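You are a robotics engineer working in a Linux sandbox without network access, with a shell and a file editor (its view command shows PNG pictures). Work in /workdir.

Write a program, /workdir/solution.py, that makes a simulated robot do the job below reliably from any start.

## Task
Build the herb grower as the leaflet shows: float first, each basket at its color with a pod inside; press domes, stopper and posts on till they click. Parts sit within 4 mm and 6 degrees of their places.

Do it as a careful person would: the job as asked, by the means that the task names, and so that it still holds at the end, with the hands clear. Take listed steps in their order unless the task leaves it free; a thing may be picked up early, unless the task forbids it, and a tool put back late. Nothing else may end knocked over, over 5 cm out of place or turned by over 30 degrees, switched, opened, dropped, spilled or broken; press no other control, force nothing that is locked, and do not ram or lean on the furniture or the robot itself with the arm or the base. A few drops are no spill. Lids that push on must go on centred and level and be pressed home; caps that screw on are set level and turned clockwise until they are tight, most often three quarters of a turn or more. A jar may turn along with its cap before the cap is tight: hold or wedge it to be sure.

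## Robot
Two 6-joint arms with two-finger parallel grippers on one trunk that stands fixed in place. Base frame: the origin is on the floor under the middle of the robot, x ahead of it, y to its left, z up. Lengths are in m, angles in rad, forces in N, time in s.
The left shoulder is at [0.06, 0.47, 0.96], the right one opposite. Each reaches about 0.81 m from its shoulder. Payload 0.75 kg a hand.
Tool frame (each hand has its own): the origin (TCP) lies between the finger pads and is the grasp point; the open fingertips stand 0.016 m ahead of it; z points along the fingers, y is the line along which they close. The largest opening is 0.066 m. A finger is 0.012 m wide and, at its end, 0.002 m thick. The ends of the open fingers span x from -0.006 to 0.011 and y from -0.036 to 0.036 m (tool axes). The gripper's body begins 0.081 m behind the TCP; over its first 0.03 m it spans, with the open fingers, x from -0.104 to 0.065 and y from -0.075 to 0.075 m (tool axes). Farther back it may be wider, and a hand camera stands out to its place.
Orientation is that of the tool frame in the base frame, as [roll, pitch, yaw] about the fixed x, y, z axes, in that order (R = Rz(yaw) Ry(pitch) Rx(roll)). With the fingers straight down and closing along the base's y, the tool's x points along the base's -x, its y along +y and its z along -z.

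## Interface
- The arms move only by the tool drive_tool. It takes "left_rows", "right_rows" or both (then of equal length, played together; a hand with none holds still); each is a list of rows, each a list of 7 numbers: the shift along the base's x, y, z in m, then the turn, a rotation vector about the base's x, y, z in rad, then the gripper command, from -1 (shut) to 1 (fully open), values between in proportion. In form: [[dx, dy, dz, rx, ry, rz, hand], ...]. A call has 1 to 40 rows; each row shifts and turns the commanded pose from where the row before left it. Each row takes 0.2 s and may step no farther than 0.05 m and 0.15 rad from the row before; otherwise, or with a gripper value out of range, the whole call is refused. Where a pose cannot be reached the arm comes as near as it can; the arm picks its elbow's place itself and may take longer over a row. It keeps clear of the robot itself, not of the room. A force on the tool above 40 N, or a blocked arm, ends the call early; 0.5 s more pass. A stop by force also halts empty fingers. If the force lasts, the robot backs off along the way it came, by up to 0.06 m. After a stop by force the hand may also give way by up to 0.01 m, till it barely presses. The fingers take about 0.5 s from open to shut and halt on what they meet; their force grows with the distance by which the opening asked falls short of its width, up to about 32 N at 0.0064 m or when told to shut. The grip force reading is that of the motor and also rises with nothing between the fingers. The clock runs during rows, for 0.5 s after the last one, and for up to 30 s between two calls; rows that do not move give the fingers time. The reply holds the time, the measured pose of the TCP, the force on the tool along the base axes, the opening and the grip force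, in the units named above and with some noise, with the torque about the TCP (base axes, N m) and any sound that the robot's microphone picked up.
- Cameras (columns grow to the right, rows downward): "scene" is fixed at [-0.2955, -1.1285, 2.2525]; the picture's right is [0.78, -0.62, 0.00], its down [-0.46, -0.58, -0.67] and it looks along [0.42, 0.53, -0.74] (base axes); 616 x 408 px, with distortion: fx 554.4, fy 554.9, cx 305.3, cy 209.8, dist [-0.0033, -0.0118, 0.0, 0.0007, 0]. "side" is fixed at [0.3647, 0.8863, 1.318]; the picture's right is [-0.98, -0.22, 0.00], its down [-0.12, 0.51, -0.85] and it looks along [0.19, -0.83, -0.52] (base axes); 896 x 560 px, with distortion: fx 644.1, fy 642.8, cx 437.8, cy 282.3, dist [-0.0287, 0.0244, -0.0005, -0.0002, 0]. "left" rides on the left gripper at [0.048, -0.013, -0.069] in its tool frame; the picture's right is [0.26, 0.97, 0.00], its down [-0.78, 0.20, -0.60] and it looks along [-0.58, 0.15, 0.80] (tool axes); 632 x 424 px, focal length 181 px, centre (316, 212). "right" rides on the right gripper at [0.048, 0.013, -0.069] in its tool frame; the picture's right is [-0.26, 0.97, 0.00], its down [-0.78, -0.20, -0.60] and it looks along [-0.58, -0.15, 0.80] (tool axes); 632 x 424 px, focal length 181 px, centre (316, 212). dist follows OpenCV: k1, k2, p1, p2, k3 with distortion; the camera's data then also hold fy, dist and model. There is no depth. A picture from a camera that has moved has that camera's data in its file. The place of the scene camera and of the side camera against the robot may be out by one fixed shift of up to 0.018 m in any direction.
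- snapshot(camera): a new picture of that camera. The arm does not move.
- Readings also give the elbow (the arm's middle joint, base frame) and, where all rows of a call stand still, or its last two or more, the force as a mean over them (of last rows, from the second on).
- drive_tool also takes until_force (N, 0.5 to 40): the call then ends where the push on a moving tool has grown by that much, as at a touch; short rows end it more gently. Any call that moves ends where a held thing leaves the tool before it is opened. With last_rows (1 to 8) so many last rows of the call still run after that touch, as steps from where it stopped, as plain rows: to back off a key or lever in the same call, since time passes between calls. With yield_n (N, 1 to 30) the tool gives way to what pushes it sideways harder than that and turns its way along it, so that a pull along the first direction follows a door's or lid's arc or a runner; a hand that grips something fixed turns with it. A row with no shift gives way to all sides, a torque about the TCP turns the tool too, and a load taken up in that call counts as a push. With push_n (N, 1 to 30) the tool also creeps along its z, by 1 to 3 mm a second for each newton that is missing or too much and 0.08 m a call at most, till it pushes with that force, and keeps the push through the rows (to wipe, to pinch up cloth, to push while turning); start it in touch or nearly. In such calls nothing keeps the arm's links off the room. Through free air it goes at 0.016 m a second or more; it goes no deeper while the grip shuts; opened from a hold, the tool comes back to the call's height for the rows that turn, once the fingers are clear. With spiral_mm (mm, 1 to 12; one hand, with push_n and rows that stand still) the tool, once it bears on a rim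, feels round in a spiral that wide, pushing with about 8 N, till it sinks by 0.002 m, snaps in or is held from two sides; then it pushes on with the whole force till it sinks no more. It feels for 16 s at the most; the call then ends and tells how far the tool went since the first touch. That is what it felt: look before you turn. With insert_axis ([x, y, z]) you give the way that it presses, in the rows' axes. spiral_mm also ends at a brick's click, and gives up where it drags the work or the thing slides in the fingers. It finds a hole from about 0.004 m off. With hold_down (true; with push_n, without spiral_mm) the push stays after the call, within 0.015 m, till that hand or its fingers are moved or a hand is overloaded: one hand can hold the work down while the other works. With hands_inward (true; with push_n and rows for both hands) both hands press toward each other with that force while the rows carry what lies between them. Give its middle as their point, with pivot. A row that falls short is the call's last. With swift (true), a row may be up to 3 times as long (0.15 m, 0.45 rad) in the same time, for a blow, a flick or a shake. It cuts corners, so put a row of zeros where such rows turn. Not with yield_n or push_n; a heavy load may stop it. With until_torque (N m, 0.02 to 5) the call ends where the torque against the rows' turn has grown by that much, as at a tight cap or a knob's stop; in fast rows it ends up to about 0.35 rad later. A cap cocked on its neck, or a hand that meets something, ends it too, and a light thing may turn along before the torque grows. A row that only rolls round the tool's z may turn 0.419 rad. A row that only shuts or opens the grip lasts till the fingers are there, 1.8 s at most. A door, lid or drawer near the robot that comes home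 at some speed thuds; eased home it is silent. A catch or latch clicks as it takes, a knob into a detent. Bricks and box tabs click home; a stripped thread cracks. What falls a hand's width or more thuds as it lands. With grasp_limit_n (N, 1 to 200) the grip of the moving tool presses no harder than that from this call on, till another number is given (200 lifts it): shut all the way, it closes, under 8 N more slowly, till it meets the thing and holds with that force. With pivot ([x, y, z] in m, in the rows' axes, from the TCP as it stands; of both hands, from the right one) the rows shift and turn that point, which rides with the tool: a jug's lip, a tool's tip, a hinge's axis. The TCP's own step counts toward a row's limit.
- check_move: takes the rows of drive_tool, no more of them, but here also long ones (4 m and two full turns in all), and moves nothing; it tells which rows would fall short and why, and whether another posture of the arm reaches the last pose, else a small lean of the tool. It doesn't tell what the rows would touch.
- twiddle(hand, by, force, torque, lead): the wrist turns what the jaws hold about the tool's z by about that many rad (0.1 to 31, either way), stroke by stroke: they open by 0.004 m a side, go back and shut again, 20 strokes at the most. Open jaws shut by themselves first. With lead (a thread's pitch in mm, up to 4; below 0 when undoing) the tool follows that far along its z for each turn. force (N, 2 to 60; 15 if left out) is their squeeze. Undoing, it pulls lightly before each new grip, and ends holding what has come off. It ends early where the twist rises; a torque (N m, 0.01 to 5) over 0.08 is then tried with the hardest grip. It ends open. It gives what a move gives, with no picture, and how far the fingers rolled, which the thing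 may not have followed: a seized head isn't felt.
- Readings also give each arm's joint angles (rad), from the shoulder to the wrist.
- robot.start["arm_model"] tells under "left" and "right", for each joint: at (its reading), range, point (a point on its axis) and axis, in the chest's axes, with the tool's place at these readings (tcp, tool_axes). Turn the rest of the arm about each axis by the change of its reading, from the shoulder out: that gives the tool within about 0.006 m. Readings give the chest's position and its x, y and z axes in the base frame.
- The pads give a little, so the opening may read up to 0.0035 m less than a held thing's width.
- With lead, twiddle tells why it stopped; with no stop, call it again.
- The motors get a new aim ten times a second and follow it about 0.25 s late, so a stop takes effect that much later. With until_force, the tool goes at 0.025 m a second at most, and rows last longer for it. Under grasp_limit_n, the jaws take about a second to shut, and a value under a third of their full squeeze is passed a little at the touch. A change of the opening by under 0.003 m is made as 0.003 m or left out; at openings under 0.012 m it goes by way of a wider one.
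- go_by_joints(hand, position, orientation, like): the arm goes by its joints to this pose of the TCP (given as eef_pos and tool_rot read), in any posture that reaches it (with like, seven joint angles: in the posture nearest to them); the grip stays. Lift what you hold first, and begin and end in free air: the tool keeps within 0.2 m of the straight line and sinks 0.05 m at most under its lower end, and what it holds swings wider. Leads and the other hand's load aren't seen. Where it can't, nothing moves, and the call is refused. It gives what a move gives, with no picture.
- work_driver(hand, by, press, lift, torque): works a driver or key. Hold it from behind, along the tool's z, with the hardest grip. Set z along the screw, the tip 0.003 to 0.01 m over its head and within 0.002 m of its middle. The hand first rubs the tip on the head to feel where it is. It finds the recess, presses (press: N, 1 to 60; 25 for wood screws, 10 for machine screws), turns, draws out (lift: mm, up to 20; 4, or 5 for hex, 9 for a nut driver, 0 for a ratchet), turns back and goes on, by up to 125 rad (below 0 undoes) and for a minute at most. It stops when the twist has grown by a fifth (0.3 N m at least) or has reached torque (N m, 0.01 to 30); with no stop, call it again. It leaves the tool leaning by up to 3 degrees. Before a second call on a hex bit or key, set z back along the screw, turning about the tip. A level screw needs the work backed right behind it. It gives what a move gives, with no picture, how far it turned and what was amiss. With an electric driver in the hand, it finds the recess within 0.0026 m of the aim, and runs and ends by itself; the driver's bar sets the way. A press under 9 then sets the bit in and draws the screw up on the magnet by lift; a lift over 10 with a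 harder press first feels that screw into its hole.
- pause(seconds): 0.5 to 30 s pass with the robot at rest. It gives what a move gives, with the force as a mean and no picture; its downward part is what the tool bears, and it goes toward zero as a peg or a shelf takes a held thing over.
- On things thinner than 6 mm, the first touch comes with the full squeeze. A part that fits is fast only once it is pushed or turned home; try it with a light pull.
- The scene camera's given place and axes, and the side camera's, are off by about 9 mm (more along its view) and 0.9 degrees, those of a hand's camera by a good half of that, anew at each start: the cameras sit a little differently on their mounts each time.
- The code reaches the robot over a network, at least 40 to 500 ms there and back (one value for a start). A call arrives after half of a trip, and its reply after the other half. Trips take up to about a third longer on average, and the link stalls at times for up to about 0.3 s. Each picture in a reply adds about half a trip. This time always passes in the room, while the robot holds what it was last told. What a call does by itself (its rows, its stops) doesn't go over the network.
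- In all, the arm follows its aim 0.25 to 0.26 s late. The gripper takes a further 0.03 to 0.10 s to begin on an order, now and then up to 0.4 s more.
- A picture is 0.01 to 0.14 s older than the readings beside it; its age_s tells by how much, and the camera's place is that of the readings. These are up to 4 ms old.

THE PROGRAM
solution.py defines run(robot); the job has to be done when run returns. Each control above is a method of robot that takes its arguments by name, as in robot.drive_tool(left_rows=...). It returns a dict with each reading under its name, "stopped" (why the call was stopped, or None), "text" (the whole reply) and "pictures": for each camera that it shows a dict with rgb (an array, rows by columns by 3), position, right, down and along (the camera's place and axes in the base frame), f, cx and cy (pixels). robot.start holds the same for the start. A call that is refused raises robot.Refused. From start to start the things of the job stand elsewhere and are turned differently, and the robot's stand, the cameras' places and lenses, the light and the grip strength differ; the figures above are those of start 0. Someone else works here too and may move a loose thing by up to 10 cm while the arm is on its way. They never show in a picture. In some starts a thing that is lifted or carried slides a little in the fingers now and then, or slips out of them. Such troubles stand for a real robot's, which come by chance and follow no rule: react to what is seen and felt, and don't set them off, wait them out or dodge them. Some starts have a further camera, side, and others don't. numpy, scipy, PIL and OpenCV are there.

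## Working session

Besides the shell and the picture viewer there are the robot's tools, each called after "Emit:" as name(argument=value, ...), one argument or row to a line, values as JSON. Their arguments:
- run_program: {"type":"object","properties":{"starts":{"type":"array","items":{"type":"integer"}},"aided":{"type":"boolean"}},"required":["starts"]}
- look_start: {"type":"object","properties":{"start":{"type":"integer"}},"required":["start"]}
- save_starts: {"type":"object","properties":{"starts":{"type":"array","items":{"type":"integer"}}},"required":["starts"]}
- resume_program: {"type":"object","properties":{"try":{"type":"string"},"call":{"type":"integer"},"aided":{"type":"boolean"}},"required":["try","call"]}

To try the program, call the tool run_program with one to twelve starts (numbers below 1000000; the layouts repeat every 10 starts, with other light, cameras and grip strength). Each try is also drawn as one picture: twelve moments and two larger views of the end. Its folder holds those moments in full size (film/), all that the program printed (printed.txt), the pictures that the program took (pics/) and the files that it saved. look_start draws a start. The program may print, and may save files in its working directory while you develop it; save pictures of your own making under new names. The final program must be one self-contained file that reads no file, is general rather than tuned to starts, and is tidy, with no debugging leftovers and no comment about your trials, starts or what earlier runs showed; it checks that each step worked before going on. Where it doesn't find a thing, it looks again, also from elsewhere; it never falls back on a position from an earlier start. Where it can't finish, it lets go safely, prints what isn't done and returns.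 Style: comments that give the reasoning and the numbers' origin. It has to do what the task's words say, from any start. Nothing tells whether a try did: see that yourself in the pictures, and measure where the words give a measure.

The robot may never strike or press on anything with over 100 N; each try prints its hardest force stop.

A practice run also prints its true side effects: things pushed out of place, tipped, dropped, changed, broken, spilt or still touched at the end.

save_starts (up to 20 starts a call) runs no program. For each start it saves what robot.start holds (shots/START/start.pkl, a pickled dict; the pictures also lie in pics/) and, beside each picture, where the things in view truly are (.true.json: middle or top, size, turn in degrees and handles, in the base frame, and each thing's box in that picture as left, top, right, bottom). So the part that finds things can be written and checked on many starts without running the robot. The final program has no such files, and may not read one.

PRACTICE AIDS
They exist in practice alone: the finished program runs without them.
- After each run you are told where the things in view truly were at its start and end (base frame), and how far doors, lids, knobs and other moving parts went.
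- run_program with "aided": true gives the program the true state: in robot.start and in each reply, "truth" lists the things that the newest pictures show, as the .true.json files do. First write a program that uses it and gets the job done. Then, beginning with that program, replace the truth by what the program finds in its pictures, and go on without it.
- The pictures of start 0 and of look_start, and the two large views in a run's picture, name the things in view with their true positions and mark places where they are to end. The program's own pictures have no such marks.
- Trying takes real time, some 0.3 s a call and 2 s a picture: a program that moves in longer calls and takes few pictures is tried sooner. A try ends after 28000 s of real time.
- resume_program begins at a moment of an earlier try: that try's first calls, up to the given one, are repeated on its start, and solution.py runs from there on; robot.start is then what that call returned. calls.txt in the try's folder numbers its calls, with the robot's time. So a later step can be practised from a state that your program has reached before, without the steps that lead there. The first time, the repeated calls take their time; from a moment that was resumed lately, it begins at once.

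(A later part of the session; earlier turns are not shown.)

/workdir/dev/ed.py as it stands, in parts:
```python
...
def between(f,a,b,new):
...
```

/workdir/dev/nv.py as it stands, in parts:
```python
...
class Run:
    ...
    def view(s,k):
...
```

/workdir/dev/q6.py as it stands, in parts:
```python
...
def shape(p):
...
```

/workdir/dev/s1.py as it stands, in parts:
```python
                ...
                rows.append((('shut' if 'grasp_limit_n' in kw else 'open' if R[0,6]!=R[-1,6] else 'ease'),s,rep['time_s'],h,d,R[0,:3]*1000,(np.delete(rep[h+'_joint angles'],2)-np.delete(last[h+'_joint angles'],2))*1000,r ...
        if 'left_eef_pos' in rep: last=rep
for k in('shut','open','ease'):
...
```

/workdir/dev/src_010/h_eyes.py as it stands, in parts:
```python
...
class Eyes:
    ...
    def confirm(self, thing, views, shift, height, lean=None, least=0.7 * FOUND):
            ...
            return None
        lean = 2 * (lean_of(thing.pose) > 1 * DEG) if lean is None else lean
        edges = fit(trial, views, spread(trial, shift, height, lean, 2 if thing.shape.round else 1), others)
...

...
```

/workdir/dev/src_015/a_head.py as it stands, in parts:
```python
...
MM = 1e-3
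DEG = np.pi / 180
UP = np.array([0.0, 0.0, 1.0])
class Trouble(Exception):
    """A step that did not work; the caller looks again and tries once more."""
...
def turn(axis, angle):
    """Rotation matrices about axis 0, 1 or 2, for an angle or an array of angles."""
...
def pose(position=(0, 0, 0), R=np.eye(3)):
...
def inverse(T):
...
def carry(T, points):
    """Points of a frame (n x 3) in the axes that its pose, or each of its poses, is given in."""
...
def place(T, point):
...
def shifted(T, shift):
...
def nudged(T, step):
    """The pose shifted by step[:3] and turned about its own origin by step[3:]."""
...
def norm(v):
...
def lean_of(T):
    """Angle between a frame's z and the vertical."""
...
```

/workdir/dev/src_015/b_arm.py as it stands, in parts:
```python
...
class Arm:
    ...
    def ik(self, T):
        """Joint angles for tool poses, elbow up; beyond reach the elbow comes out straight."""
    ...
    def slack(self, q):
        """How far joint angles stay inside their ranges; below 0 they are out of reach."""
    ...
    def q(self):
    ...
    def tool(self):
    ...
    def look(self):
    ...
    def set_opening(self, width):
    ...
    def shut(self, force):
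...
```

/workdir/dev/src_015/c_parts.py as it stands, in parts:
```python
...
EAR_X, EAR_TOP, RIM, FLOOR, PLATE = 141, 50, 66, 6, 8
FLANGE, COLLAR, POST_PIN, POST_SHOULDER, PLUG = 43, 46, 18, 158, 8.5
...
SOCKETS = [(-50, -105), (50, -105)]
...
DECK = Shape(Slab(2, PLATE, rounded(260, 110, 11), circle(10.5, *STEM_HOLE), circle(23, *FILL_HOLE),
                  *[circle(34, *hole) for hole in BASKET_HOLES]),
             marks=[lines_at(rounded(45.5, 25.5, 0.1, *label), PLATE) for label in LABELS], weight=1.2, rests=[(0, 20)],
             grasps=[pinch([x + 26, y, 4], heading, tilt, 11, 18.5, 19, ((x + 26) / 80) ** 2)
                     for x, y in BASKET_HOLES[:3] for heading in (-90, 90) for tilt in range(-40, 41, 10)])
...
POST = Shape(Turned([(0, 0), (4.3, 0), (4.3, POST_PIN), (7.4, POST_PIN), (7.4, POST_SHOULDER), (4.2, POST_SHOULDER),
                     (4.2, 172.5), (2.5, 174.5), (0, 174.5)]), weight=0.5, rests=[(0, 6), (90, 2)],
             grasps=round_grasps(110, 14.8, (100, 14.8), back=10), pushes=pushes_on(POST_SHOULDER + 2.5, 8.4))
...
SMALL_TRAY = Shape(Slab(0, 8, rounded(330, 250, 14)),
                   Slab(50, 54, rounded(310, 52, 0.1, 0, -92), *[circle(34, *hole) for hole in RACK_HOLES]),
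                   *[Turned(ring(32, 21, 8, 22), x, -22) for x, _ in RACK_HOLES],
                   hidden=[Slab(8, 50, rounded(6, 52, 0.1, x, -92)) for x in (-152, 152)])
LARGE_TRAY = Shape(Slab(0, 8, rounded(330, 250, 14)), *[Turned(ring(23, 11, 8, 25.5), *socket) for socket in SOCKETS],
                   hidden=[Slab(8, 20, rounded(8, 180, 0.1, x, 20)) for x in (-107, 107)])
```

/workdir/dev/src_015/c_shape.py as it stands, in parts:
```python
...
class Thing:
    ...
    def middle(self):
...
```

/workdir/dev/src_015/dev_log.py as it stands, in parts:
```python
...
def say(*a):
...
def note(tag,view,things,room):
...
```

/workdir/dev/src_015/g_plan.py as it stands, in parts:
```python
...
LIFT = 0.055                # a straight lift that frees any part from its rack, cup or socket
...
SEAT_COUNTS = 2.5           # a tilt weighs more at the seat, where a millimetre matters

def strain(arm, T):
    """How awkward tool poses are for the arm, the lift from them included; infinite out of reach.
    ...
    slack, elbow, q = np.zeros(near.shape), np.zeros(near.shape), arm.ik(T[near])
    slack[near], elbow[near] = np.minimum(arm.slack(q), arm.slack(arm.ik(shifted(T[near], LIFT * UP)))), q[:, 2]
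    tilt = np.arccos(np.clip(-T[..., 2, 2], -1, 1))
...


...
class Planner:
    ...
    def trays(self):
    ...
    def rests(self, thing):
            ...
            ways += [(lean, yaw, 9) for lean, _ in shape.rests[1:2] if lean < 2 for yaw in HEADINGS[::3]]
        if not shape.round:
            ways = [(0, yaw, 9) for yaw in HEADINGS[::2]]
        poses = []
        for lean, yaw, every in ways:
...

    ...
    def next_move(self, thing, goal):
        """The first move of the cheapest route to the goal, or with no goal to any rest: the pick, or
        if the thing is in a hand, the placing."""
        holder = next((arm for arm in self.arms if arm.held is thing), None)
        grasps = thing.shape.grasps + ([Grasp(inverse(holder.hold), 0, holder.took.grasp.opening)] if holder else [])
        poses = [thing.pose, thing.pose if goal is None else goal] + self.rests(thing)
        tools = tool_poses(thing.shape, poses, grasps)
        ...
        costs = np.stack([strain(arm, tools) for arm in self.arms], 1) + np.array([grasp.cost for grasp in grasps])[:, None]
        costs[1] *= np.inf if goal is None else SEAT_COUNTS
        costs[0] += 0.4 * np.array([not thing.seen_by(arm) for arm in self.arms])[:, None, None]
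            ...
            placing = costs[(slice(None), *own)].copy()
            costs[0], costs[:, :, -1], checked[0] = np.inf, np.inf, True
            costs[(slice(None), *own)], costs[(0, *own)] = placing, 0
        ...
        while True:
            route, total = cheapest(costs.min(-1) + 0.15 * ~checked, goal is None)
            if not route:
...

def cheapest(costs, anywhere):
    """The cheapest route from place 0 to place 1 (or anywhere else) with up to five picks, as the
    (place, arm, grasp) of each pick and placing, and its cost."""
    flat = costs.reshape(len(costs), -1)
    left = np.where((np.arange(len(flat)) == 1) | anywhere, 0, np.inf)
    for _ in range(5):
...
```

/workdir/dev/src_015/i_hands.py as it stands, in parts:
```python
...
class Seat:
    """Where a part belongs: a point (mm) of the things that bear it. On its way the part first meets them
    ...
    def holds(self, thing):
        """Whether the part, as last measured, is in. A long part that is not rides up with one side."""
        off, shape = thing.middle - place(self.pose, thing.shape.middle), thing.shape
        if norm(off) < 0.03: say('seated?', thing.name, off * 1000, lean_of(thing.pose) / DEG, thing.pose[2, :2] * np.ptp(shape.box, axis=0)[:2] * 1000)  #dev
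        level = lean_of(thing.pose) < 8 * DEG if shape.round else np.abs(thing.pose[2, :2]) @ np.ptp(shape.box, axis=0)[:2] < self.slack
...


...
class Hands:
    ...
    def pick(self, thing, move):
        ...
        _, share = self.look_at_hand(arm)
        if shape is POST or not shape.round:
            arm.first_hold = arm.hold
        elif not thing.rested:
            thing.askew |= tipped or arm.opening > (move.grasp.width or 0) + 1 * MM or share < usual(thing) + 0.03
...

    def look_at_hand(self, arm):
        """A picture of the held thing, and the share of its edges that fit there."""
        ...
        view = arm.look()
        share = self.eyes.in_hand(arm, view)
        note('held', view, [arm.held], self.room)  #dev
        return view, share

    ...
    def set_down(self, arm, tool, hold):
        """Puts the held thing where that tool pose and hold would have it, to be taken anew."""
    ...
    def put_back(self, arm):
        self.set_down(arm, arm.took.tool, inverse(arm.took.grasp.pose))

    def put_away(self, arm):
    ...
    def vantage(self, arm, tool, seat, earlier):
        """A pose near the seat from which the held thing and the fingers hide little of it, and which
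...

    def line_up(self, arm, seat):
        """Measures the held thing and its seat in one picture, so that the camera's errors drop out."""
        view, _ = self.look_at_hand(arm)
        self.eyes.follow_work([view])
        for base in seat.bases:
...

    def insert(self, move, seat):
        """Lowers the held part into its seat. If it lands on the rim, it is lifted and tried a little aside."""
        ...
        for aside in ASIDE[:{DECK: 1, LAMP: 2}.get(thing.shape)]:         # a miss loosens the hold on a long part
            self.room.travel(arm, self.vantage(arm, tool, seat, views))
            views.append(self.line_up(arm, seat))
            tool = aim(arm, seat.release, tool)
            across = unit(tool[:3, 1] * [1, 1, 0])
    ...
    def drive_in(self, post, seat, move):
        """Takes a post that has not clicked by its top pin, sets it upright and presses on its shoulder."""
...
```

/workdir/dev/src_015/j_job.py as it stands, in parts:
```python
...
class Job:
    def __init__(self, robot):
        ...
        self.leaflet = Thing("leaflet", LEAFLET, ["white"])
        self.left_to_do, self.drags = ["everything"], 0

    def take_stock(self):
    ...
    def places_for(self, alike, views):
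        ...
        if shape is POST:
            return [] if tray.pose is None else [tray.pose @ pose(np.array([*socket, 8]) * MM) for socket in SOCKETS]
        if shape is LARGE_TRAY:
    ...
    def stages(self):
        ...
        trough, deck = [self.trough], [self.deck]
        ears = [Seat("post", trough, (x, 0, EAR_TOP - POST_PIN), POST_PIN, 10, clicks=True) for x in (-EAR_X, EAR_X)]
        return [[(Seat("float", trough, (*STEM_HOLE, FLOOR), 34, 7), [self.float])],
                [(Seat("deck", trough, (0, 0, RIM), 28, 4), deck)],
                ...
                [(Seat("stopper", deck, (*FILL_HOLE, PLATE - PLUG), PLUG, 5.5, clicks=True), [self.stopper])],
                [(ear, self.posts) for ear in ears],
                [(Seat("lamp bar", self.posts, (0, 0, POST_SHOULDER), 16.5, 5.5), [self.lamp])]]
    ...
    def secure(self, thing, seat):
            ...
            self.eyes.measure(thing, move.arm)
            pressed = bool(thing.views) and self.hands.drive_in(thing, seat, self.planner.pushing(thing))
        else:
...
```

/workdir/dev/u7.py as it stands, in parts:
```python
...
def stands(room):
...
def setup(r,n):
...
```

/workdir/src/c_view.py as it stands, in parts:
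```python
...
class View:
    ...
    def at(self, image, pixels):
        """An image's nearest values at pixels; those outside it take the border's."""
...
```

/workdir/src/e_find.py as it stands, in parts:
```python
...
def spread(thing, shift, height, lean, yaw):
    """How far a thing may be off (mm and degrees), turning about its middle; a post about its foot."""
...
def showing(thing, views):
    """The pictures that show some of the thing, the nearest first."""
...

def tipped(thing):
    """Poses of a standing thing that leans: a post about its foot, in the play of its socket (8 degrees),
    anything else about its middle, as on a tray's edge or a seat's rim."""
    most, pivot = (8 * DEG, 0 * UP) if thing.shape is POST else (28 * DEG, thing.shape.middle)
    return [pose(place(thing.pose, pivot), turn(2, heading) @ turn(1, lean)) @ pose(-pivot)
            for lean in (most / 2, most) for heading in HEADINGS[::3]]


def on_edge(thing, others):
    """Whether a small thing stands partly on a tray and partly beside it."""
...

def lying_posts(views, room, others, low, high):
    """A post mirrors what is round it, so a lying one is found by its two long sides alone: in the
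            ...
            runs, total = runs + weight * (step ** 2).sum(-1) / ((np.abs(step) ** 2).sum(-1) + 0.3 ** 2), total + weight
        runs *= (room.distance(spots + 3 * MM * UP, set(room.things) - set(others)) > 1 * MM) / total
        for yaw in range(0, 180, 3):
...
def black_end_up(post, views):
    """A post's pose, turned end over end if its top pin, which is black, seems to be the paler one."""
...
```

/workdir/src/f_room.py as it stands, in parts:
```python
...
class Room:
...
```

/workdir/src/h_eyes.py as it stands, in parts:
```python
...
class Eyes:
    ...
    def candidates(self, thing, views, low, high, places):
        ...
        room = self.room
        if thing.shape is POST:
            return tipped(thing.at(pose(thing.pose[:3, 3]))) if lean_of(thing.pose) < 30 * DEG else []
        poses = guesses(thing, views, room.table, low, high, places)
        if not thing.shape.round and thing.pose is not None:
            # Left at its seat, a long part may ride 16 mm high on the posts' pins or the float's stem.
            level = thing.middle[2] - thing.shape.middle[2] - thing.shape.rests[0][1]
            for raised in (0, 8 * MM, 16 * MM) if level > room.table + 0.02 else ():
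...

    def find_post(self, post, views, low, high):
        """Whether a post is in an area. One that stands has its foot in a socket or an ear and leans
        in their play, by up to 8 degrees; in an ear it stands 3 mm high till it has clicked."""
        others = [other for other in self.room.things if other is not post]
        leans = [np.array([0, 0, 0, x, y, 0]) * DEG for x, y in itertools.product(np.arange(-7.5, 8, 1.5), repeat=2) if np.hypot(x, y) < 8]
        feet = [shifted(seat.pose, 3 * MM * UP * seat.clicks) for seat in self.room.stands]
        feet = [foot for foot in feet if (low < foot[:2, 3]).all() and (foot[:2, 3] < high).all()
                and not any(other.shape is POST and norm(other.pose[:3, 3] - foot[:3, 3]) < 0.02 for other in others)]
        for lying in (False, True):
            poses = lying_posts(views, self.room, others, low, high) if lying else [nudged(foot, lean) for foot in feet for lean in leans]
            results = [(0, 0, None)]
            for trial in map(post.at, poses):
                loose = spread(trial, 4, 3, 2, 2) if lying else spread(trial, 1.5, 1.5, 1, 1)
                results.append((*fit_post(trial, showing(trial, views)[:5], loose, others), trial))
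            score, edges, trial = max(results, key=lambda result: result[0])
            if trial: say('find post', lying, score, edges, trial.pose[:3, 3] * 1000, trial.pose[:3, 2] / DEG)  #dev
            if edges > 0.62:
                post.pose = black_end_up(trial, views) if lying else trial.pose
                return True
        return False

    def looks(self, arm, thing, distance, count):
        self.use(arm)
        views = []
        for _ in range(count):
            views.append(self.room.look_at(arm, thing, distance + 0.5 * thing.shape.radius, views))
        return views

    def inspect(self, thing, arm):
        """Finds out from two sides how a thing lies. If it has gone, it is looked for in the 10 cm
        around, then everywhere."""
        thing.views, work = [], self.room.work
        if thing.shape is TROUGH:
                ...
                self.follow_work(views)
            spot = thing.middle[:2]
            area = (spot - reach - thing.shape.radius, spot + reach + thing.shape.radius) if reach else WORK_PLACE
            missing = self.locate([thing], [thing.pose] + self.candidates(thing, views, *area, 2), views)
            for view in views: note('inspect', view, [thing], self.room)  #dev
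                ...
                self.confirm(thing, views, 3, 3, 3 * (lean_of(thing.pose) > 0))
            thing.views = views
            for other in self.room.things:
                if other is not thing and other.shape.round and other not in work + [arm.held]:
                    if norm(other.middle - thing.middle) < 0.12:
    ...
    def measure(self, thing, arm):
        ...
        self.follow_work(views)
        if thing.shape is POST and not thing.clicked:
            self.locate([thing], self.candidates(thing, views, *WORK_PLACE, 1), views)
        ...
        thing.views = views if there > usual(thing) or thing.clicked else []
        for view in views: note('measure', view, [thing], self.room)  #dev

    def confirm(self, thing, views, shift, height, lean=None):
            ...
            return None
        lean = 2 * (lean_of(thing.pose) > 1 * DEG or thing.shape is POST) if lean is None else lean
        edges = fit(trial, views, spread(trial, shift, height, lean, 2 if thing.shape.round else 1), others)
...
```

View /workdir/v/a.png

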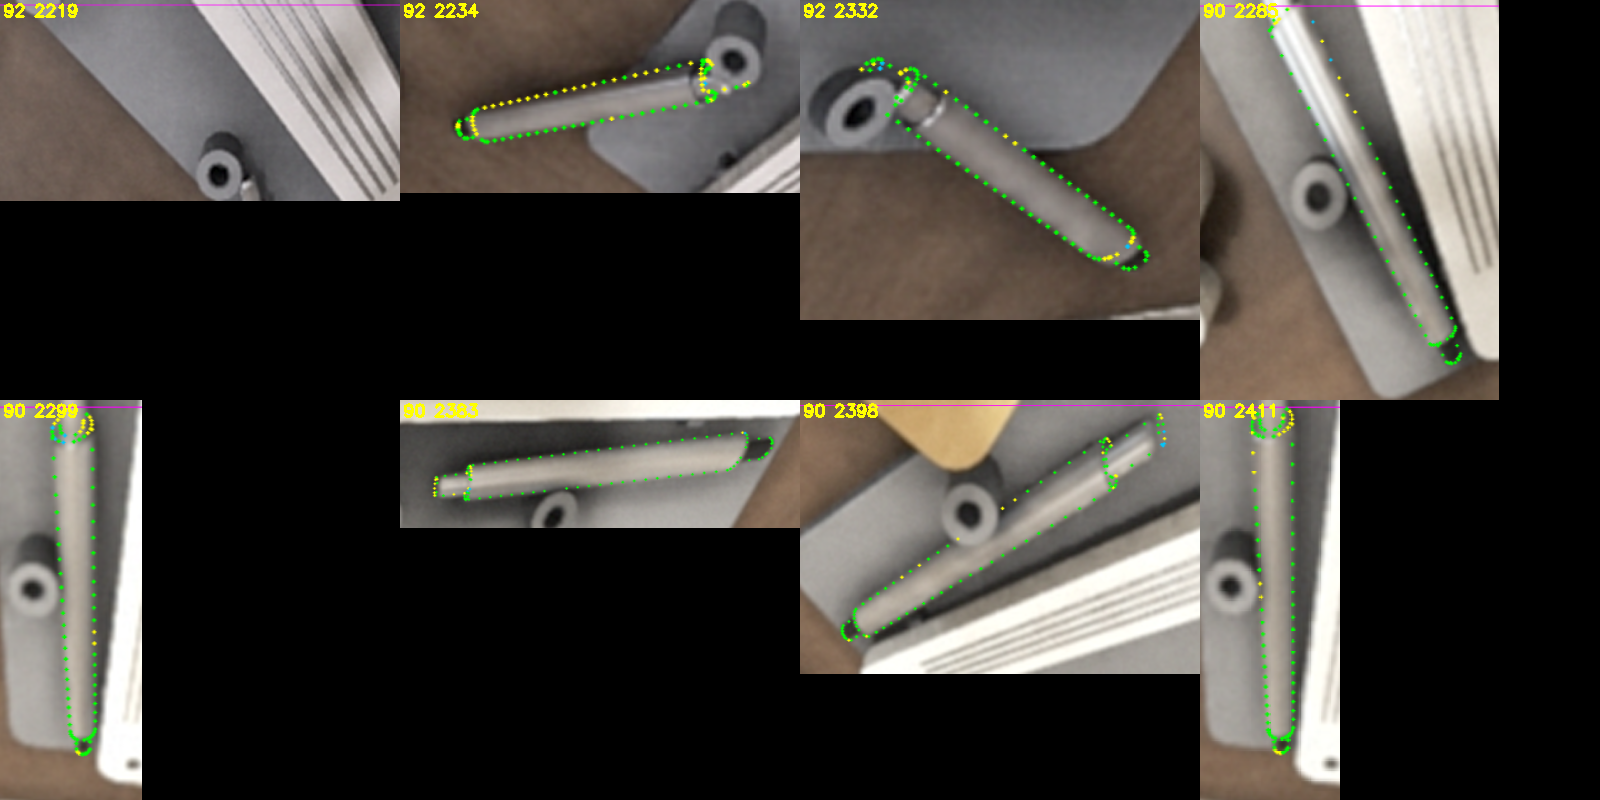

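```bash
cd /workdir/dev && cat > u8.py <<'EOF'
from u7 import *
import glob,nv
said=[]
nv.say=lambda *a: said.append(a)
k=int(sys.argv[1])
for d in sorted(glob.glob('/workdir/runs/015_start*'))[k::2]:
    r=Run(d); N=[n for n in r.N if n['tag'] in('inspect','measure') and n['things'][0][0]=='post']
    for t in sorted({n['t'] for n in N})[:7]:
        ns=[n for n in N if n['t']==t]
        if len(ns)!=2: continue
        V=[r.view(n['k']) for n in ns]; s=f"{d[-3:]} {t:.0f} {ns[0]['tag']}"
        for conf in (0,1):
            room,post,eyes=setup(r,ns[0]); old=post.pose; spot=post.middle[:2]
            if conf:
                if ns[0]['tag']=='measure': break
                c=eyes.confirm(room.stands[-1].bases[0],V,2.5,1.5); s+=f' tray {c if c is None else round(c,2)}'
            nv.lying_posts=lambda *a:[]
            said.clear(); ok=eyes.find_post(post,V,spot-.04,spot+.04); a=said[0] if said else [0]*6
            seat=min(room.stands,key=lambda q:norm(q.pose[:3,3]-post.pose[:3,3]))
            s+=f" | {a[2]:.2f} {a[3]:.2f} foot{(post.pose[:3,3]-seat.pose[:3,3])*1000} lean{post.pose[:2,2]/DEG} d110{(place(post.pose,[0,0,.11])-place(old,[0,0,.11]))*1000}"
        print(s,flush=True)
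EOF
(python u8.py 0 > /tmp/o0 & python u8.py 1 >/tmp/o1; wait); cat /tmp/o0 /tmp/o1
```

```text
114 1880 inspect | 1.81 0.88 foot[-0.1  0.8  1.4] lean[-0.3 -0.1] d110[ 0.1 -0.3 -0.1] tray 0.82 | 1.81 0.87 foot[-0.6  0.2  1.2] lean[-0.3 -0.1] d110[ 0.2 -0.2 -0.1]
114 1934 inspect | 1.80 0.80 foot[-0.3  0.9  1.8] lean[-0.1 -0.3] d110[ 0.9 -0.4  2. ] tray 0.87 | 1.82 0.81 foot[-0.6  0.8  1.5] lean[-0.1 -0.2] d110[ 0.9 -0.3  2.3]
114 1998 measure | 1.98 0.84 foot[-1.2 -0.2  1.8] lean[-1.   0.9] d110[-3.3  0.2  1.5]
114 2008 measure | 2.07 0.81 foot[0.3 0.4 1.5] lean[-2.3 -1.9] d110[-2.5 -3.4  2.8]
134 2388 inspect | 1.98 0.86 foot[ 0.8 -0.  -0.2] lean[-0.4 -0.3] d110[-0.1 -0.3  0.3] tray 0.89 | 1.98 0.87 foot[-0.1  0.3  0.4] lean[-0.4 -0.4] d110[ 0.  -0.4  0.1]
134 2446 inspect | 2.14 0.89 foot[0.4 0.5 0.6] lean[-0.2 -0.4] d110[ 0.2 -0.4 -0.2] tray 0.9 | 2.16 0.91 foot[-0.1  0.5  0.7] lean[-0.2 -0.4] d110[ 0.3 -0.4 -0.4]
134 2521 measure | 2.19 0.88 foot[-0.4 -0.4  3.3] lean[-0.4  0.1] d110[-0.1 -0.4  1.4]
134 2531 measure | 2.09 0.89 foot[0.5 0.  2.2] lean[-2.2 -1.7] d110[-5.5 -0.2  3.4]
t87 2208 inspect | 1.98 0.91 foot[-0.1  0.1  1.5] lean[0.1 0. ] d110[ 1.   0.1 -1.9] tray 0.87 | 1.95 0.87 foot[-0.4  0.4  1.1] lean[ 0.2 -0. ] d110[ 1.   0.  -1.6]
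t87 2270 measure | 2.20 0.88 foot[0.2 0.1 3.4] lean[0.7 0.2] d110[-4.3  0.5  2.2]
t87 2303 inspect | 1.76 0.86 foot[0.  0.  1.2] lean[0.  0.1] d110[ 0.2 -0.1 -0.7] tray 0.88 | 1.88 0.87 foot[ 0.  -0.1  0.7] lean[0.  0.1] d110[ 0.1  0.  -0.2]
t87 2363 measure | 1.81 0.81 foot[ 0.1 -0.6  4.9] lean[ 1.2 -0.5] d110[-0.8  0.2  1.1]
t87 2406 measure | 2.07 0.88 foot[0.1 0.1 2.1] lean[-0.6  0. ] d110[-0.2 -0.   0.9]
t87 2418 measure | 2.05 0.88 foot[-0.2 -0.4  2.6] lean[-1.5  0.9] d110[-3.1  0.7  4.3]
t89 3624 inspect | 1.30 0.60 foot[-1.   0.6 -1. ] lean[0. 0.] d110[0. 0. 0.] tray 0.72 | 1.41 0.66 foot[ 0.6 -0.5  1. ] lean[-0.2  1.1] d110[1.2 0.9 4. ]
t89 3697 inspect | 1.56 0.69 foot[0.2 1.1 0.7] lean[ 0.  -0.2] d110[ 0.3 -0.7 -0.3] tray 0.78 | 1.75 0.77 foot[0.2 0.5 0.6] lean[ 0.1 -0.2] d110[ 0.2 -0.4  0.8]
t89 3778 measure | 1.73 0.81 foot[ 0.1 -1.1  3.2] lean[0.3 0.1] d110[0.3 0.1 1.2]
t89 3790 measure | 1.57 0.78 foot[-0.4 -0.   2.6] lean[ 0.1 -1.1] d110[-0.8 -0.9  0.6]
t91 1888 inspect | 1.64 0.78 foot[0.3 1.6 0.2] lean[-0.3  0.1] d110[ 0.8  1.4 -0.3] tray 0.8 | 1.66 0.78 foot[ 0.1 -0.3  0.4] lean[-0.3 -0. ] d110[0.8 1.7 0.2]
t91 1939 measure | 1.53 0.77 foot[ 0.  -0.2  2.9] lean[-1.  -0.7] d110[1.6 3.2 1.8]
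t91 1974 inspect | 1.43 0.74 foot[0.1 1.5 0.9] lean[-0.2 -0. ] d110[ 0.2 -0.3 -1.3] tray 0.8 | 1.36 0.73 foot[-0.1  0.7  1.5] lean[-0.3 -0.4] d110[-0.1 -0.5 -0.6]
t91 2044 measure | 1.68 0.77 foot[-0.7  0.   2. ] lean[0.3 0.5] d110[0.4 0.2 0.6]
t91 2057 measure | 1.36 0.65 foot[0.2 0.2 4. ] lean[-0.8  1.8] d110[-1.3  5.9  4.3]
t93 2053 inspect | 2.11 0.88 foot[-0.4 -0.4  1. ] lean[0.5 0.3] d110[-1.4 -1.6 -2. ] tray 0.82 | 2.16 0.90 foot[-0.1 -0.3  0.6] lean[0.5 0.3] d110[-1.4 -1.6 -1.8]
t93 2107 inspect | 1.97 0.86 foot[-0.3  0.3  0.8] lean[0.4 0.1] d110[ 0.5 -0.3 -1.1] tray 0.89 | 1.97 0.85 foot[-0.2 -0.   0.5] lean[0.4 0.1] d110[ 0.4 -0.2 -0.8]
t93 2159 measure | 2.20 0.89 foot[ 0.8 -0.   3.3] lean[-0.5 -1.7] d110[ 0.8 -1.7  2.1]
t93 2211 measure | 1.93 0.81 foot[ 0.1 -0.3  1.6] lean[0.4 0.2] d110[-0.2 -0.   3. ]
t93 2219 measure | 1.61 0.69 foot[ 0.8 -0.2  2.3] lean[-1.3  3.4] d110[-2.9  4.5  1.9]
124 2254 inspect | 1.72 0.67 foot[-0.5  0.3  1.2] lean[1.3 0.9] d110[2.6 1.6 2.6] tray 0.84 | 2.08 0.84 foot[-0.5  0.5  0.9] lean[ 0.  -0.3] d110[ 0.8 -0.1  3.4]
124 2310 inspect | 1.91 0.84 foot[0.4 1.1 1.8] lean[-0.4 -0.3] d110[ 1.  -0.5  2.3] tray 0.91 | 1.92 0.86 foot[-0.4  0.8  1.4] lean[-0.2 -0.2] d110[ 1.1 -0.4  2.5]
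124 2377 measure | 1.97 0.81 foot[-0.6 -1.1  1.7] lean[0.3 0.3] d110[-0.3 -0.2  0.9]
124 2389 measure | 1.98 0.86 foot[0.  0.2 1.2] lean[-0.7 -1.4] d110[-0.4 -1.3  1.3]
t86 1827 inspect | 1.74 0.78 foot[-0.7  0.2  1.3] lean[ 1.5 -0.2] d110[0.1 0.2 2.3] tray 0.86 | 1.72 0.78 foot[-0.8  0.2  0.5] lean[ 1.6 -0.1] d110[-0.3  0.4  3.1]
t86 1882 measure | 2.08 0.87 foot[-0.  -0.9  2.5] lean[-0.6  0.2] d110[6.3 1.8 2.8]
t86 1911 inspect | 1.61 0.75 foot[0.1 1.  0.3] lean[-0.1 -0.6] d110[ 0.8 -2.2 -0.1] tray 0.81 | 1.79 0.73 foot[ 0.3 -0.2  1.1] lean[-0.1  1. ] d110[ 0.5 -0.6  1.8]
t86 1973 measure | 2.00 0.76 foot[ 0.9 -0.5  2.9] lean[-1.2  0.3] d110[-6.3  5.4  7. ]
t86 1996 measure | 2.06 0.85 foot[-0.   0.3  2.7] lean[0.4 0.8] d110[-3.1 -3.7  0.6]
t86 2026 inspect | 1.72 0.90 foot[-0.7  2.4  3.1] lean[-1.7 -1.4] d110[-0.6 -1.1 -1.8] tray 0.76 | 1.72 0.90 foot[-0.7  2.4  3.1] lean[-1.7 -1.4] d110[-0.6 -1.1 -1.8]
t86 2034 measure | 1.97 0.87 foot[-0.2  0.6  3. ] lean[-1.9 -0.9] d110[ 5.1 -3.   0.1]
t88 2112 inspect | 2.26 0.90 foot[-0.3  0.3  0.5] lean[ 0.3 -0. ] d110[ 0.4 -0.  -0.4] tray 0.81 | 2.28 0.90 foot[-0.4  0.2  0.4] lean[ 0.3 -0. ] d110[ 0.4 -0.  -0.3]
t88 2177 inspect | 2.21 0.88 foot[-0.4  0.5  0.2] lean[ 0.1 -0. ] d110[ 0.1 -0.1 -0.2] tray 0.86 | 2.22 0.89 foot[-0.1  0.2  0.6] lean[ 0.1 -0. ] d110[ 0.1 -0.  -0.3]
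t88 2248 measure | 1.37 0.76 foot[ 1.6 -1.4  3.5] lean[-2.   1.6] d110[-1.6  1.5  4.2]
t88 2257 measure | 1.93 0.74 foot[0.8 0.1 2. ] lean[-1.5  0.1] d110[-2.3  1.1  0.9]
t90 2160 inspect | 1.79 0.78 foot[0.4 0.8 0.9] lean[-0.3 -0.3] d110[-0.3 -0.3 -0.4] tray 0.77 | 1.80 0.77 foot[0.3 0.3 0.8] lean[-0.3 -0.3] d110[-0.3 -0.1 -0.4]
t90 2221 inspect | 1.61 0.77 foot[ 0.  -0.   1.6] lean[-0.2  0. ] d110[-0.1 -0.5  0.9] tray 0.82 | 1.65 0.78 foot[-0.1 -0.   0.9] lean[-0.2 -0.1] d110[-0.2 -0.5  0.9]
t90 2285 inspect | 1.01 0.43 foot[ 4.3 -5.1  0.9] lean[-0.1 -0.5] d110[0. 0. 0.] tray 0.88 | 1.00 0.42 foot[ 3.9 -5.6  0.8] lean[-0.1 -0.5] d110[0. 0. 0.]
t90 2398 inspect | 1.02 0.38 foot[ 4.3 -5.1  0.9] lean[-0.1 -0.5] d110[0. 0. 0.] tray 0.86 | 1.07 0.39 foot[ 3.7 -5.5  0.7] lean[-0.1 -0.5] d110[0. 0. 0.]
t92 1627 inspect | 2.03 0.83 foot[0.2 0.5 1.1] lean[-0.2  0.2] d110[-0.2 -0.2  2.5] tray 0.94 | 2.06 0.82 foot[0.  0.5 0.9] lean[-0.1  0.2] d110[-0.2 -0.1  2.7]
t92 1694 inspect | 2.01 0.86 foot[-0.1  0.4  1. ] lean[-0.   0.1] d110[0.1 0.1 2.9] tray 0.86 | 2.02 0.86 foot[-0.2  0.5  0.7] lean[0.  0.1] d110[0.  0.1 3.3]
t92 1732 inspect | 1.36 0.48 foot[-3.9  3.4 -0.9] lean[4.  1.8] d110[0. 0. 0.] tray 0.91 | 1.36 0.49 foot[-3.9  3.4 -0.9] lean[4.  1.8] d110[0. 0. 0.]
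t92 1747 inspect | 1.01 0.37 foot[-3.9  3.4 -0.9] lean[4.  1.8] d110[0. 0. 0.] tray 0.87 | 1.01 0.37 foot[-4.2  3.7 -1.7] lean[4.  1.8] d110[0. 0. 0.]
t92 1875 inspect | 1.31 0.48 foot[-1.6  4.7  0.7] lean[-4.7 -0. ] d110[0. 0. 0.] tray 0.88 | 1.31 0.51 foot[-1.6  4.7  0.6] lean[-4.7 -0. ] d110[0. 0. 0.]
t95 1805 inspect | 1.93 0.85 foot[-0.5 -0.1  1.3] lean[0.3 0.2] d110[-1.1 -2.  -1.4] tray 0.8 | 1.95 0.85 foot[-0.3 -0.1  1.1] lean[0.3 0.2] d110[-1.1 -1.9 -1.3]
t95 1868 inspect | 1.53 0.59 foot[-0.4  0.3  2. ] lean[0. 0.] d110[0. 0. 0.] tray 0.82 | 1.63 0.73 foot[0.2 0.6 0.6] lean[-0.1 -1. ] d110[ 0.2 -1.3 -0.6]
t95 1944 measure | 2.06 0.86 foot[0.5 0.3 2. ] lean[-0.2  0.4] d110[-0.2  0.4  1. ]
t95 1954 measure | 2.08 0.84 foot[1.1 0.8 2.7] lean[-1.3  0.2] d110[-0.1  0.5  1.1]
```

```bash
cd /workdir && cat > /tmp/e.py <<'EOF'
import sys; sys.path.insert(0,'dev'); from ed import *
between('h_eyes','    def find_post(','    def looks(self, arm','''    def find_post(self, post, views, low, high):
        """Whether a post is in an area. One that stands has its foot in a socket or an ear and leans
        in their play, by up to 8 degrees; in an ear it stands 3 mm high till it has clicked."""
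        others = [other for other in self.room.things if other is not post]
        stands = [seat for seat in self.room.stands if (low < seat.pose[:2, 3]).all() and (seat.pose[:2, 3] < high).all()
                  and not any(other.shape is POST and seat.holds(other) for other in others)]
        for tray in {seat.bases[0] for seat in stands if not seat.clicks}:
            self.confirm(tray, views, 2.5, 1.5)
        standing = [nudged(seat.pose, np.array([0, 0, 3 * MM * (seat.clicks and not post.clicked), x, y, 0])) for seat in stands
                    for x, y in itertools.product(np.arange(-7.5, 8, 1.5) * DEG, repeat=2) if np.hypot(x, y) < 8 * DEG]
        for lying in (False, True):
            results = [(0, 0, post)]
            for trial in map(post.at, lying_posts(views, self.room, post, low, high) if lying else standing):
                loose = spread(trial, 4, 3, 2, 2) if lying else spread(trial, 1.5, 1.5, 1, 1)
                results.append((*fit_post(trial, showing(trial, views)[:5], loose, others), trial))
            score, edges, trial = max(results, key=lambda result: result[0])
            say('find post', lying, score, edges, trial.pose[:3, 3] * 1000, trial.pose[:3, 2] / DEG)  #dev
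            # Where there is no post, these stay under 1.3 and 0.5, or one of them does.
            if score > 1.33 and edges > 0.57:
                post.pose = black_end_up(trial, views) if lying else trial.pose
                return True
        return False

    def search(self, thing, views, reach):
        """Whether pictures show a thing within a reach of where it was, or with no reach anywhere."""
        spot = thing.middle[:2]
        area = (spot - reach - thing.shape.radius, spot + reach + thing.shape.radius) if reach else WORK_PLACE
        if thing.shape is POST:
            return self.find_post(thing, views, *area)
        return not self.locate([thing], [thing.pose] + self.candidates(thing, views, *area, 2), views)

''')
sub('e_find','def lying_posts(views, room, others, low, high):','def lying_posts(views, room, post, low, high):')
sub('e_find','set(room.things) - set(others))','[post])')
sub('h_eyes','''        if thing.shape is POST:
            return tipped(thing.at(pose(thing.pose[:3, 3]))) if lean_of(thing.pose) < 30 * DEG else []
''','')
between('h_eyes','''            spot = thing.middle[:2]
            area = (spot - reach - thing.shape.radius, spot + reach + thing.shape.radius) if reach else WORK_PLACE
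            missing''','            thing.views = views\n            for other','''            found = self.search(thing, views, reach)
            for view in views: note('inspect', view, [thing], self.room)  #dev
            if not found:
                continue
            if count != 2:
                views = self.looks(arm, thing, 0.17, 2)
                if thing.shape is POST:
                    self.search(thing, views, 0.02)
                else:
                    self.confirm(thing, views, 3, 3, 3 * (lean_of(thing.pose) > 0))
''')
between('h_eyes','''        if thing.shape is POST and not thing.clicked:''',"        for view in views: note('measure'",'''        if thing.shape is POST:
            there = self.search(thing, views, 0.02)
        else:
            there = (self.confirm(thing, views, 1.5, 2.5, 1.5) or 0) > usual(thing)
        thing.views = views if there or thing.clicked else []
''')
sub('h_eyes','''if other is not thing and other.shape.round and other not in work + [arm.held]:''','''if other is not thing and other.shape.round and other.shape is not POST and other not in work + [arm.held]:''')
sub('h_eyes','''lean = 2 * (lean_of(thing.pose) > 1 * DEG or thing.shape is POST) if lean is None else lean''','''lean = 2 * (lean_of(thing.pose) > 1 * DEG) if lean is None else lean''')
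between('e_find','def tipped(thing):','def on_edge(','''def tipped(thing):
    """Poses of a standing thing that leans, as on a tray's edge or a seat's rim."""
    return [pose(thing.middle, turn(2, heading) @ turn(1, lean * DEG)) @ pose(-thing.shape.middle)
            for lean in (14, 28) for heading in HEADINGS[::3]]


''')
# hands
sub('i_hands','''        off, shape = thing.middle - place(self.pose, thing.shape.middle), thing.shape
''','''        shape = thing.shape
        point = 0 * UP if shape is POST else shape.middle
        off = place(thing.pose, point) - place(self.pose, point)
''')
sub('i_hands','''        if shape is POST or not shape.round:
            arm.first_hold = arm.hold
        elif not thing.rested:''','''        if not shape.round:
            arm.first_hold = arm.hold
        elif shape is not POST and not thing.rested:''')
sub('i_hands','''    def look_at_hand(self, arm):''','''    def look_at_hand(self, arm, *earlier):''')
sub('i_hands','''        share = self.eyes.in_hand(arm, view)
''','''        share = self.eyes.post_in_hand(arm, [*earlier, view]) if arm.held.shape is POST else self.eyes.in_hand(arm, view)
''')
sub('i_hands','''        self.set_down(arm, arm.took.tool, inverse(arm.took.grasp.pose))
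''','''        hold = inverse(arm.took.grasp.pose)
        for seat in self.room.stands:
            if arm.held.shape is POST and seat.holds(arm.held.at(arm.took.tool @ hold)):
                return self.insert(arm.took, seat)
        self.set_down(arm, arm.took.tool, hold)
''')
sub('i_hands','''    def line_up(self, arm, seat):
        """Measures the held thing and its seat in one picture, so that the camera's errors drop out."""
        view, _ = self.look_at_hand(arm)
''','''    def backdrop(self, arm, tool):
        """A picture of the held post against the bare deck, or else a tray. Against the table its foot is lost."""
        shifts = np.array([r * turn(2, heading)[:, 0] + height * UP
                           for r in np.arange(0, 0.25, 0.03) for heading in HEADINGS for height in (0.04, 0.07, 0.1)])
        T = shifted(tool, shifts)
        eye = place(T, arm.stated_mount[:3, 3])[:, None]
        rays = carry(T @ arm.hold, [10 * MM * turn(2, a)[:, 0] + h * UP for a in HEADINGS[::3] for h in (0, 0.03)]) - eye
        score = (100 * np.minimum(self.room.clearance(arm, arm.ik(T), arm.opening, loaded=True) - 0.014, 0)
                 + 100 * np.minimum(arm.slack(arm.ik(T)) - 0.02, 0) - 2 * norm(shifts))
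        for thing in self.room.things:
            if thing.shape in (DECK, SMALL_TRAY, LARGE_TRAY):
                behind = eye + rays * (thing.pose[2, 3] + PLATE * MM - eye[..., 2:]) / rays[..., 2:]
                bare = (thing.distance(behind - 2 * MM * UP) < 0) & (self.room.distance(behind + 8 * MM * UP) > 6 * MM)
                score += bare.mean(1) * (1 if thing.shape is DECK else 0.6)
        self.room.travel(arm, T[score.argmax()])
        view = arm.look()
        note('backdrop', view, [arm.held], self.room)  #dev
        return view

    def line_up(self, arm, tool, seat, views):
        """Measures the held thing and its seat in one picture, so that the camera's errors drop out."""
        earlier = [self.backdrop(arm, tool)] if arm.held.shape is POST else []
        self.room.travel(arm, self.vantage(arm, tool, seat, views))
        view, _ = self.look_at_hand(arm, *earlier)
''')
sub('i_hands','''            self.room.travel(arm, self.vantage(arm, tool, seat, views))
            views.append(self.line_up(arm, seat))
''','''            views.append(self.line_up(arm, tool, seat, views))
''')
# job
sub('j_job','''        self.left_to_do, self.drags = ["everything"], 0
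''','''        self.sockets = [Seat("socket", self.trays[1:], (*socket, PLATE), 17.5, 10) for socket in SOCKETS]
        self.ears = [Seat("post", [self.trough], (x, 0, EAR_TOP - POST_PIN), POST_PIN, 10, clicks=True) for x in (-EAR_X, EAR_X)]
        self.room.stands = self.sockets + self.ears
        self.left_to_do, self.drags = ["everything"], 0
''')
sub('j_job','''[tray.pose @ pose(np.array([*socket, 8]) * MM) for socket in SOCKETS]''','''[socket.pose for socket in self.sockets]''')
sub('j_job','''        ears = [Seat("post", trough, (x, 0, EAR_TOP - POST_PIN), POST_PIN, 10, clicks=True) for x in (-EAR_X, EAR_X)]
        return''','''        return''')
sub('j_job','''[(ear, self.posts) for ear in ears],''','''[(ear, self.posts) for ear in self.ears],''')
sub('j_job','''pressed = bool(thing.views) and self.hands.drive_in(''','''pressed = bool(thing.views) and seat.holds(thing) and self.hands.drive_in(''')
# planner
sub('g_plan','def strain(arm, T):','def strain(arm, T, lift=LIFT):')
sub('g_plan','arm.ik(shifted(T[near], LIFT * UP))','arm.ik(shifted(T[near], lift * UP))')
sub('g_plan','''the cheapest route to the goal, or with no goal to any rest: the pick, or
        if the thing is in a hand, the placing."""''','''the cheapest route to the goal: the pick, or if the thing is in a hand, the placing."""''')
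sub('g_plan','[thing.pose, thing.pose if goal is None else goal]','[thing.pose, goal]')
sub('g_plan','costs[1] *= np.inf if goal is None else SEAT_COUNTS','costs[1] *= SEAT_COUNTS')
sub('g_plan','''            costs[0], costs[:, :, -1], checked[0]''','''            if np.isinf(placing[1]).all():      # it has shifted in the fingers, and half the lift will have to do
                placing[1] = SEAT_COUNTS * strain(holder, tools[1, -1], LIFT / 2)
            costs[0], costs[:, :, -1], checked[0]''')
sub('g_plan',', goal is None)',')')
sub('g_plan','def cheapest(costs, anywhere):','def cheapest(costs):')
sub('g_plan',' (or anywhere else)','')
sub('g_plan','np.where((np.arange(len(flat)) == 1) | anywhere, 0, np.inf)','np.where(np.arange(len(flat)) == 1, 0, np.inf)')
EOF
python /tmp/e.py; ls exp; cat exp/posts.py 2>/dev/null; cat build.sh; sed -n 1,200p dev/fake2.py
```

```text
base0.py
dome.py
e1.py
e2.py
e3.py
e4.py
e5.py
rub.py
#!/bin/bash
# build.sh [extra exp files] : concatenates src/*.py into solution.py; FINAL=1 strips the dev parts
cd /workdir; : > solution.py
for n in a_head b_arm c_shape c_parts c_view d_calib e_fit e_find f_room g_plan h_eyes i_hands j_job; do cat src/$n.py >> solution.py; done
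if [ -n "$FINAL" ]; then sed -i '/#dev$/d' solution.py; else cat src/dev_log.py >> solution.py; for n in "$@"; do cat exp/$n.py >> solution.py; done; fi
python -m py_compile solution.py && wc -l solution.py
# kinematic stand-in with blind vision stubs: catches plain bugs in planning/handling. usage: fake2.py 20 21 ..
import sys,os,pickle,numpy as np,time
sys.path.insert(0,'/workdir/dev')
from fake import *
D='/tmp/f'+sys.argv[1]; os.makedirs(D,exist_ok=True); os.chdir(D)
for k in('pose','norm','UP','MM','DEG','lean_of'): globals()[k]=G[k]
def go(s):
    r=R(f'/workdir/runs/007_start{s}'); F=pickle.load(open(f'/workdir/runs/007_start{s}/found.pkl','rb')); G['_D'].clear()
    for p in r.start['pictures'].values(): p['rgb']=np.zeros((424,632,3),np.uint8)
    def stock(j):
        by={}
        for n,T in F: by.setdefault(n,[]).append(T)
        for n,L in dict(trough=[j.trough],deck=[j.deck],lamp=[j.lamp],float=[j.float],stopper=[j.stopper],pod=j.pods,dome=j.domes,post=j.posts,small=j.trays[:1],large=j.trays[1:],leaflet=[j.leaflet],**{c:[b] for c,b in zip(G['COLOURS'],j.baskets)}).items():
            for t,T in zip(L,by[n]):
                t.pose=T; t.pose=G['levelled'](t); j.room.things.append(t)
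        j.room.table=np.mean([t.pose[2,3] for t in j.trays]); j.room.work=[j.trough]
        t=j.stopper; on=j.room.distance((t.middle*[1,1,0]+(j.room.table+.004)*UP)[None],[t],False)[0]<0
        t.pose=t.shape.resting(t.middle*[1,1,0]+(j.room.table+.008*on)*UP,*((np.pi/2,np.arctan2(t.pose[1,2],t.pose[0,2])) if s in(25,26) else ()))
        if j.lamp.pose[:3,0]@j.deck.pose[:3,0]<0: j.lamp.pose=j.lamp.pose@pose(R=G['turn'](2,np.pi))
        for a in j.arms: a.paints=np.float32(list(G['PAINTS'].values())); j.hands.rise(a,max(1.04-a.tcp[2],.005))
    G['Job'].take_stock=stock
    G['fit']=lambda t,*a,**k:1.; G['likeness']=lambda *a:.5; G['guesses']=lambda *a:[]
    take=G.setdefault('_take',G['Hands'].take)
    def take2(h,t,m): r.w=m.grasp.width or .03; return take(h,t,m)
    G['Hands'].take=take2
    drive=r.drive_tool
    def d2(**kw):
        o=drive(**kw)
        for h in r.a:
            if o[h+'_grip_width']<1e-4: o[h+'_grip_width']=r.w
        o['text']='heard: snap' if np.random.rand()<.15 else ''; return o
    r.drive_tool=d2; G['note']=lambda *a:0
    t=time.time(); G['run'](r); print(s,'sim',round(r.t),'cpu',round(time.time()-t)); os.system(f"grep -v '!' out.txt > out{s}.txt; grep -E 'TROUBLE|pull|improv' out{s}.txt")
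for s in sys.argv[1:]: go(int(s))
```

```bash
cd /workdir && cat > exp/posts.py <<'EOF'

ONLY=[1,6,7]
Job.fetch=lambda s,b:None
_S=dict(picks=0,drop=0)
_pick,_back,_bear=Hands.pick,Hands.backdrop,Hands.bear
def _mode(arm): return int(abs(arm.robot.start['left_eef_pos'][0]+arm.robot.start['right_wrist_force'][0]*.0013)*1e4)%3
def pick2(s,thing,move):
    _pick(s,thing,move)
    if thing.shape is POST:
        _S['picks']+=1; say('MODE',_mode(move.arm),_S['picks'])
        if _mode(move.arm)==0 and _S['picks']==1: say('FORCED put back'); s.put_back(move.arm)
def back2(s,arm,tool):
    v=_back(s,arm,tool)
    if _mode(arm)==1 and _S['picks']==2 and not _S['drop']:
        _S['drop']=1; say('FORCED drop'); mid=(arm.took.tool[:3,3]+tool[:3,3])/2
        s.room.travel(arm,pose(mid+.07*UP,arm.tool[:3,:3])); arm.set_opening(.03); arm.shut(32); raise Trouble('dropped')
    return v
def bear2(s,arm,at,forces):
    if arm.held and arm.held.shape is POST and len(forces)<5 and _S['picks']<2+(_mode(arm)==0): return say('SKIP bear')
    _bear(s,arm,at,forces)
Hands.pick,Hands.backdrop,Hands.bear=pick2,back2,bear2
EOF
./build.sh && sed -i "s/G\['guesses'\]=lambda \*a:\[\]/G['guesses']=lambda *a:[]; G['Eyes'].find_post=lambda *a:True; G['fit_post']=lambda *a,**k:(2,1)/" dev/fake2.py && time python dev/fake2.py 20 2>&1 | tail -12
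```

```text
2463 solution.py
15 pull? worst inf 1.12 [-60.  60.   0.   0.   0.   0.]
44 pull? worst 1.12 1.12 [-0. -0.  0.  0.  0.  0.]
638 improvise yellow basket [24.  6.  0. 11. 17. 41. 46. 48.] 3.9
20 sim 2040 cpu 34
real	0m34.040s
user	0m33.369s
sys	0m0.858s
```

```bash
cd /workdir && ./build.sh posts
```

```text
2484 solution.py
```

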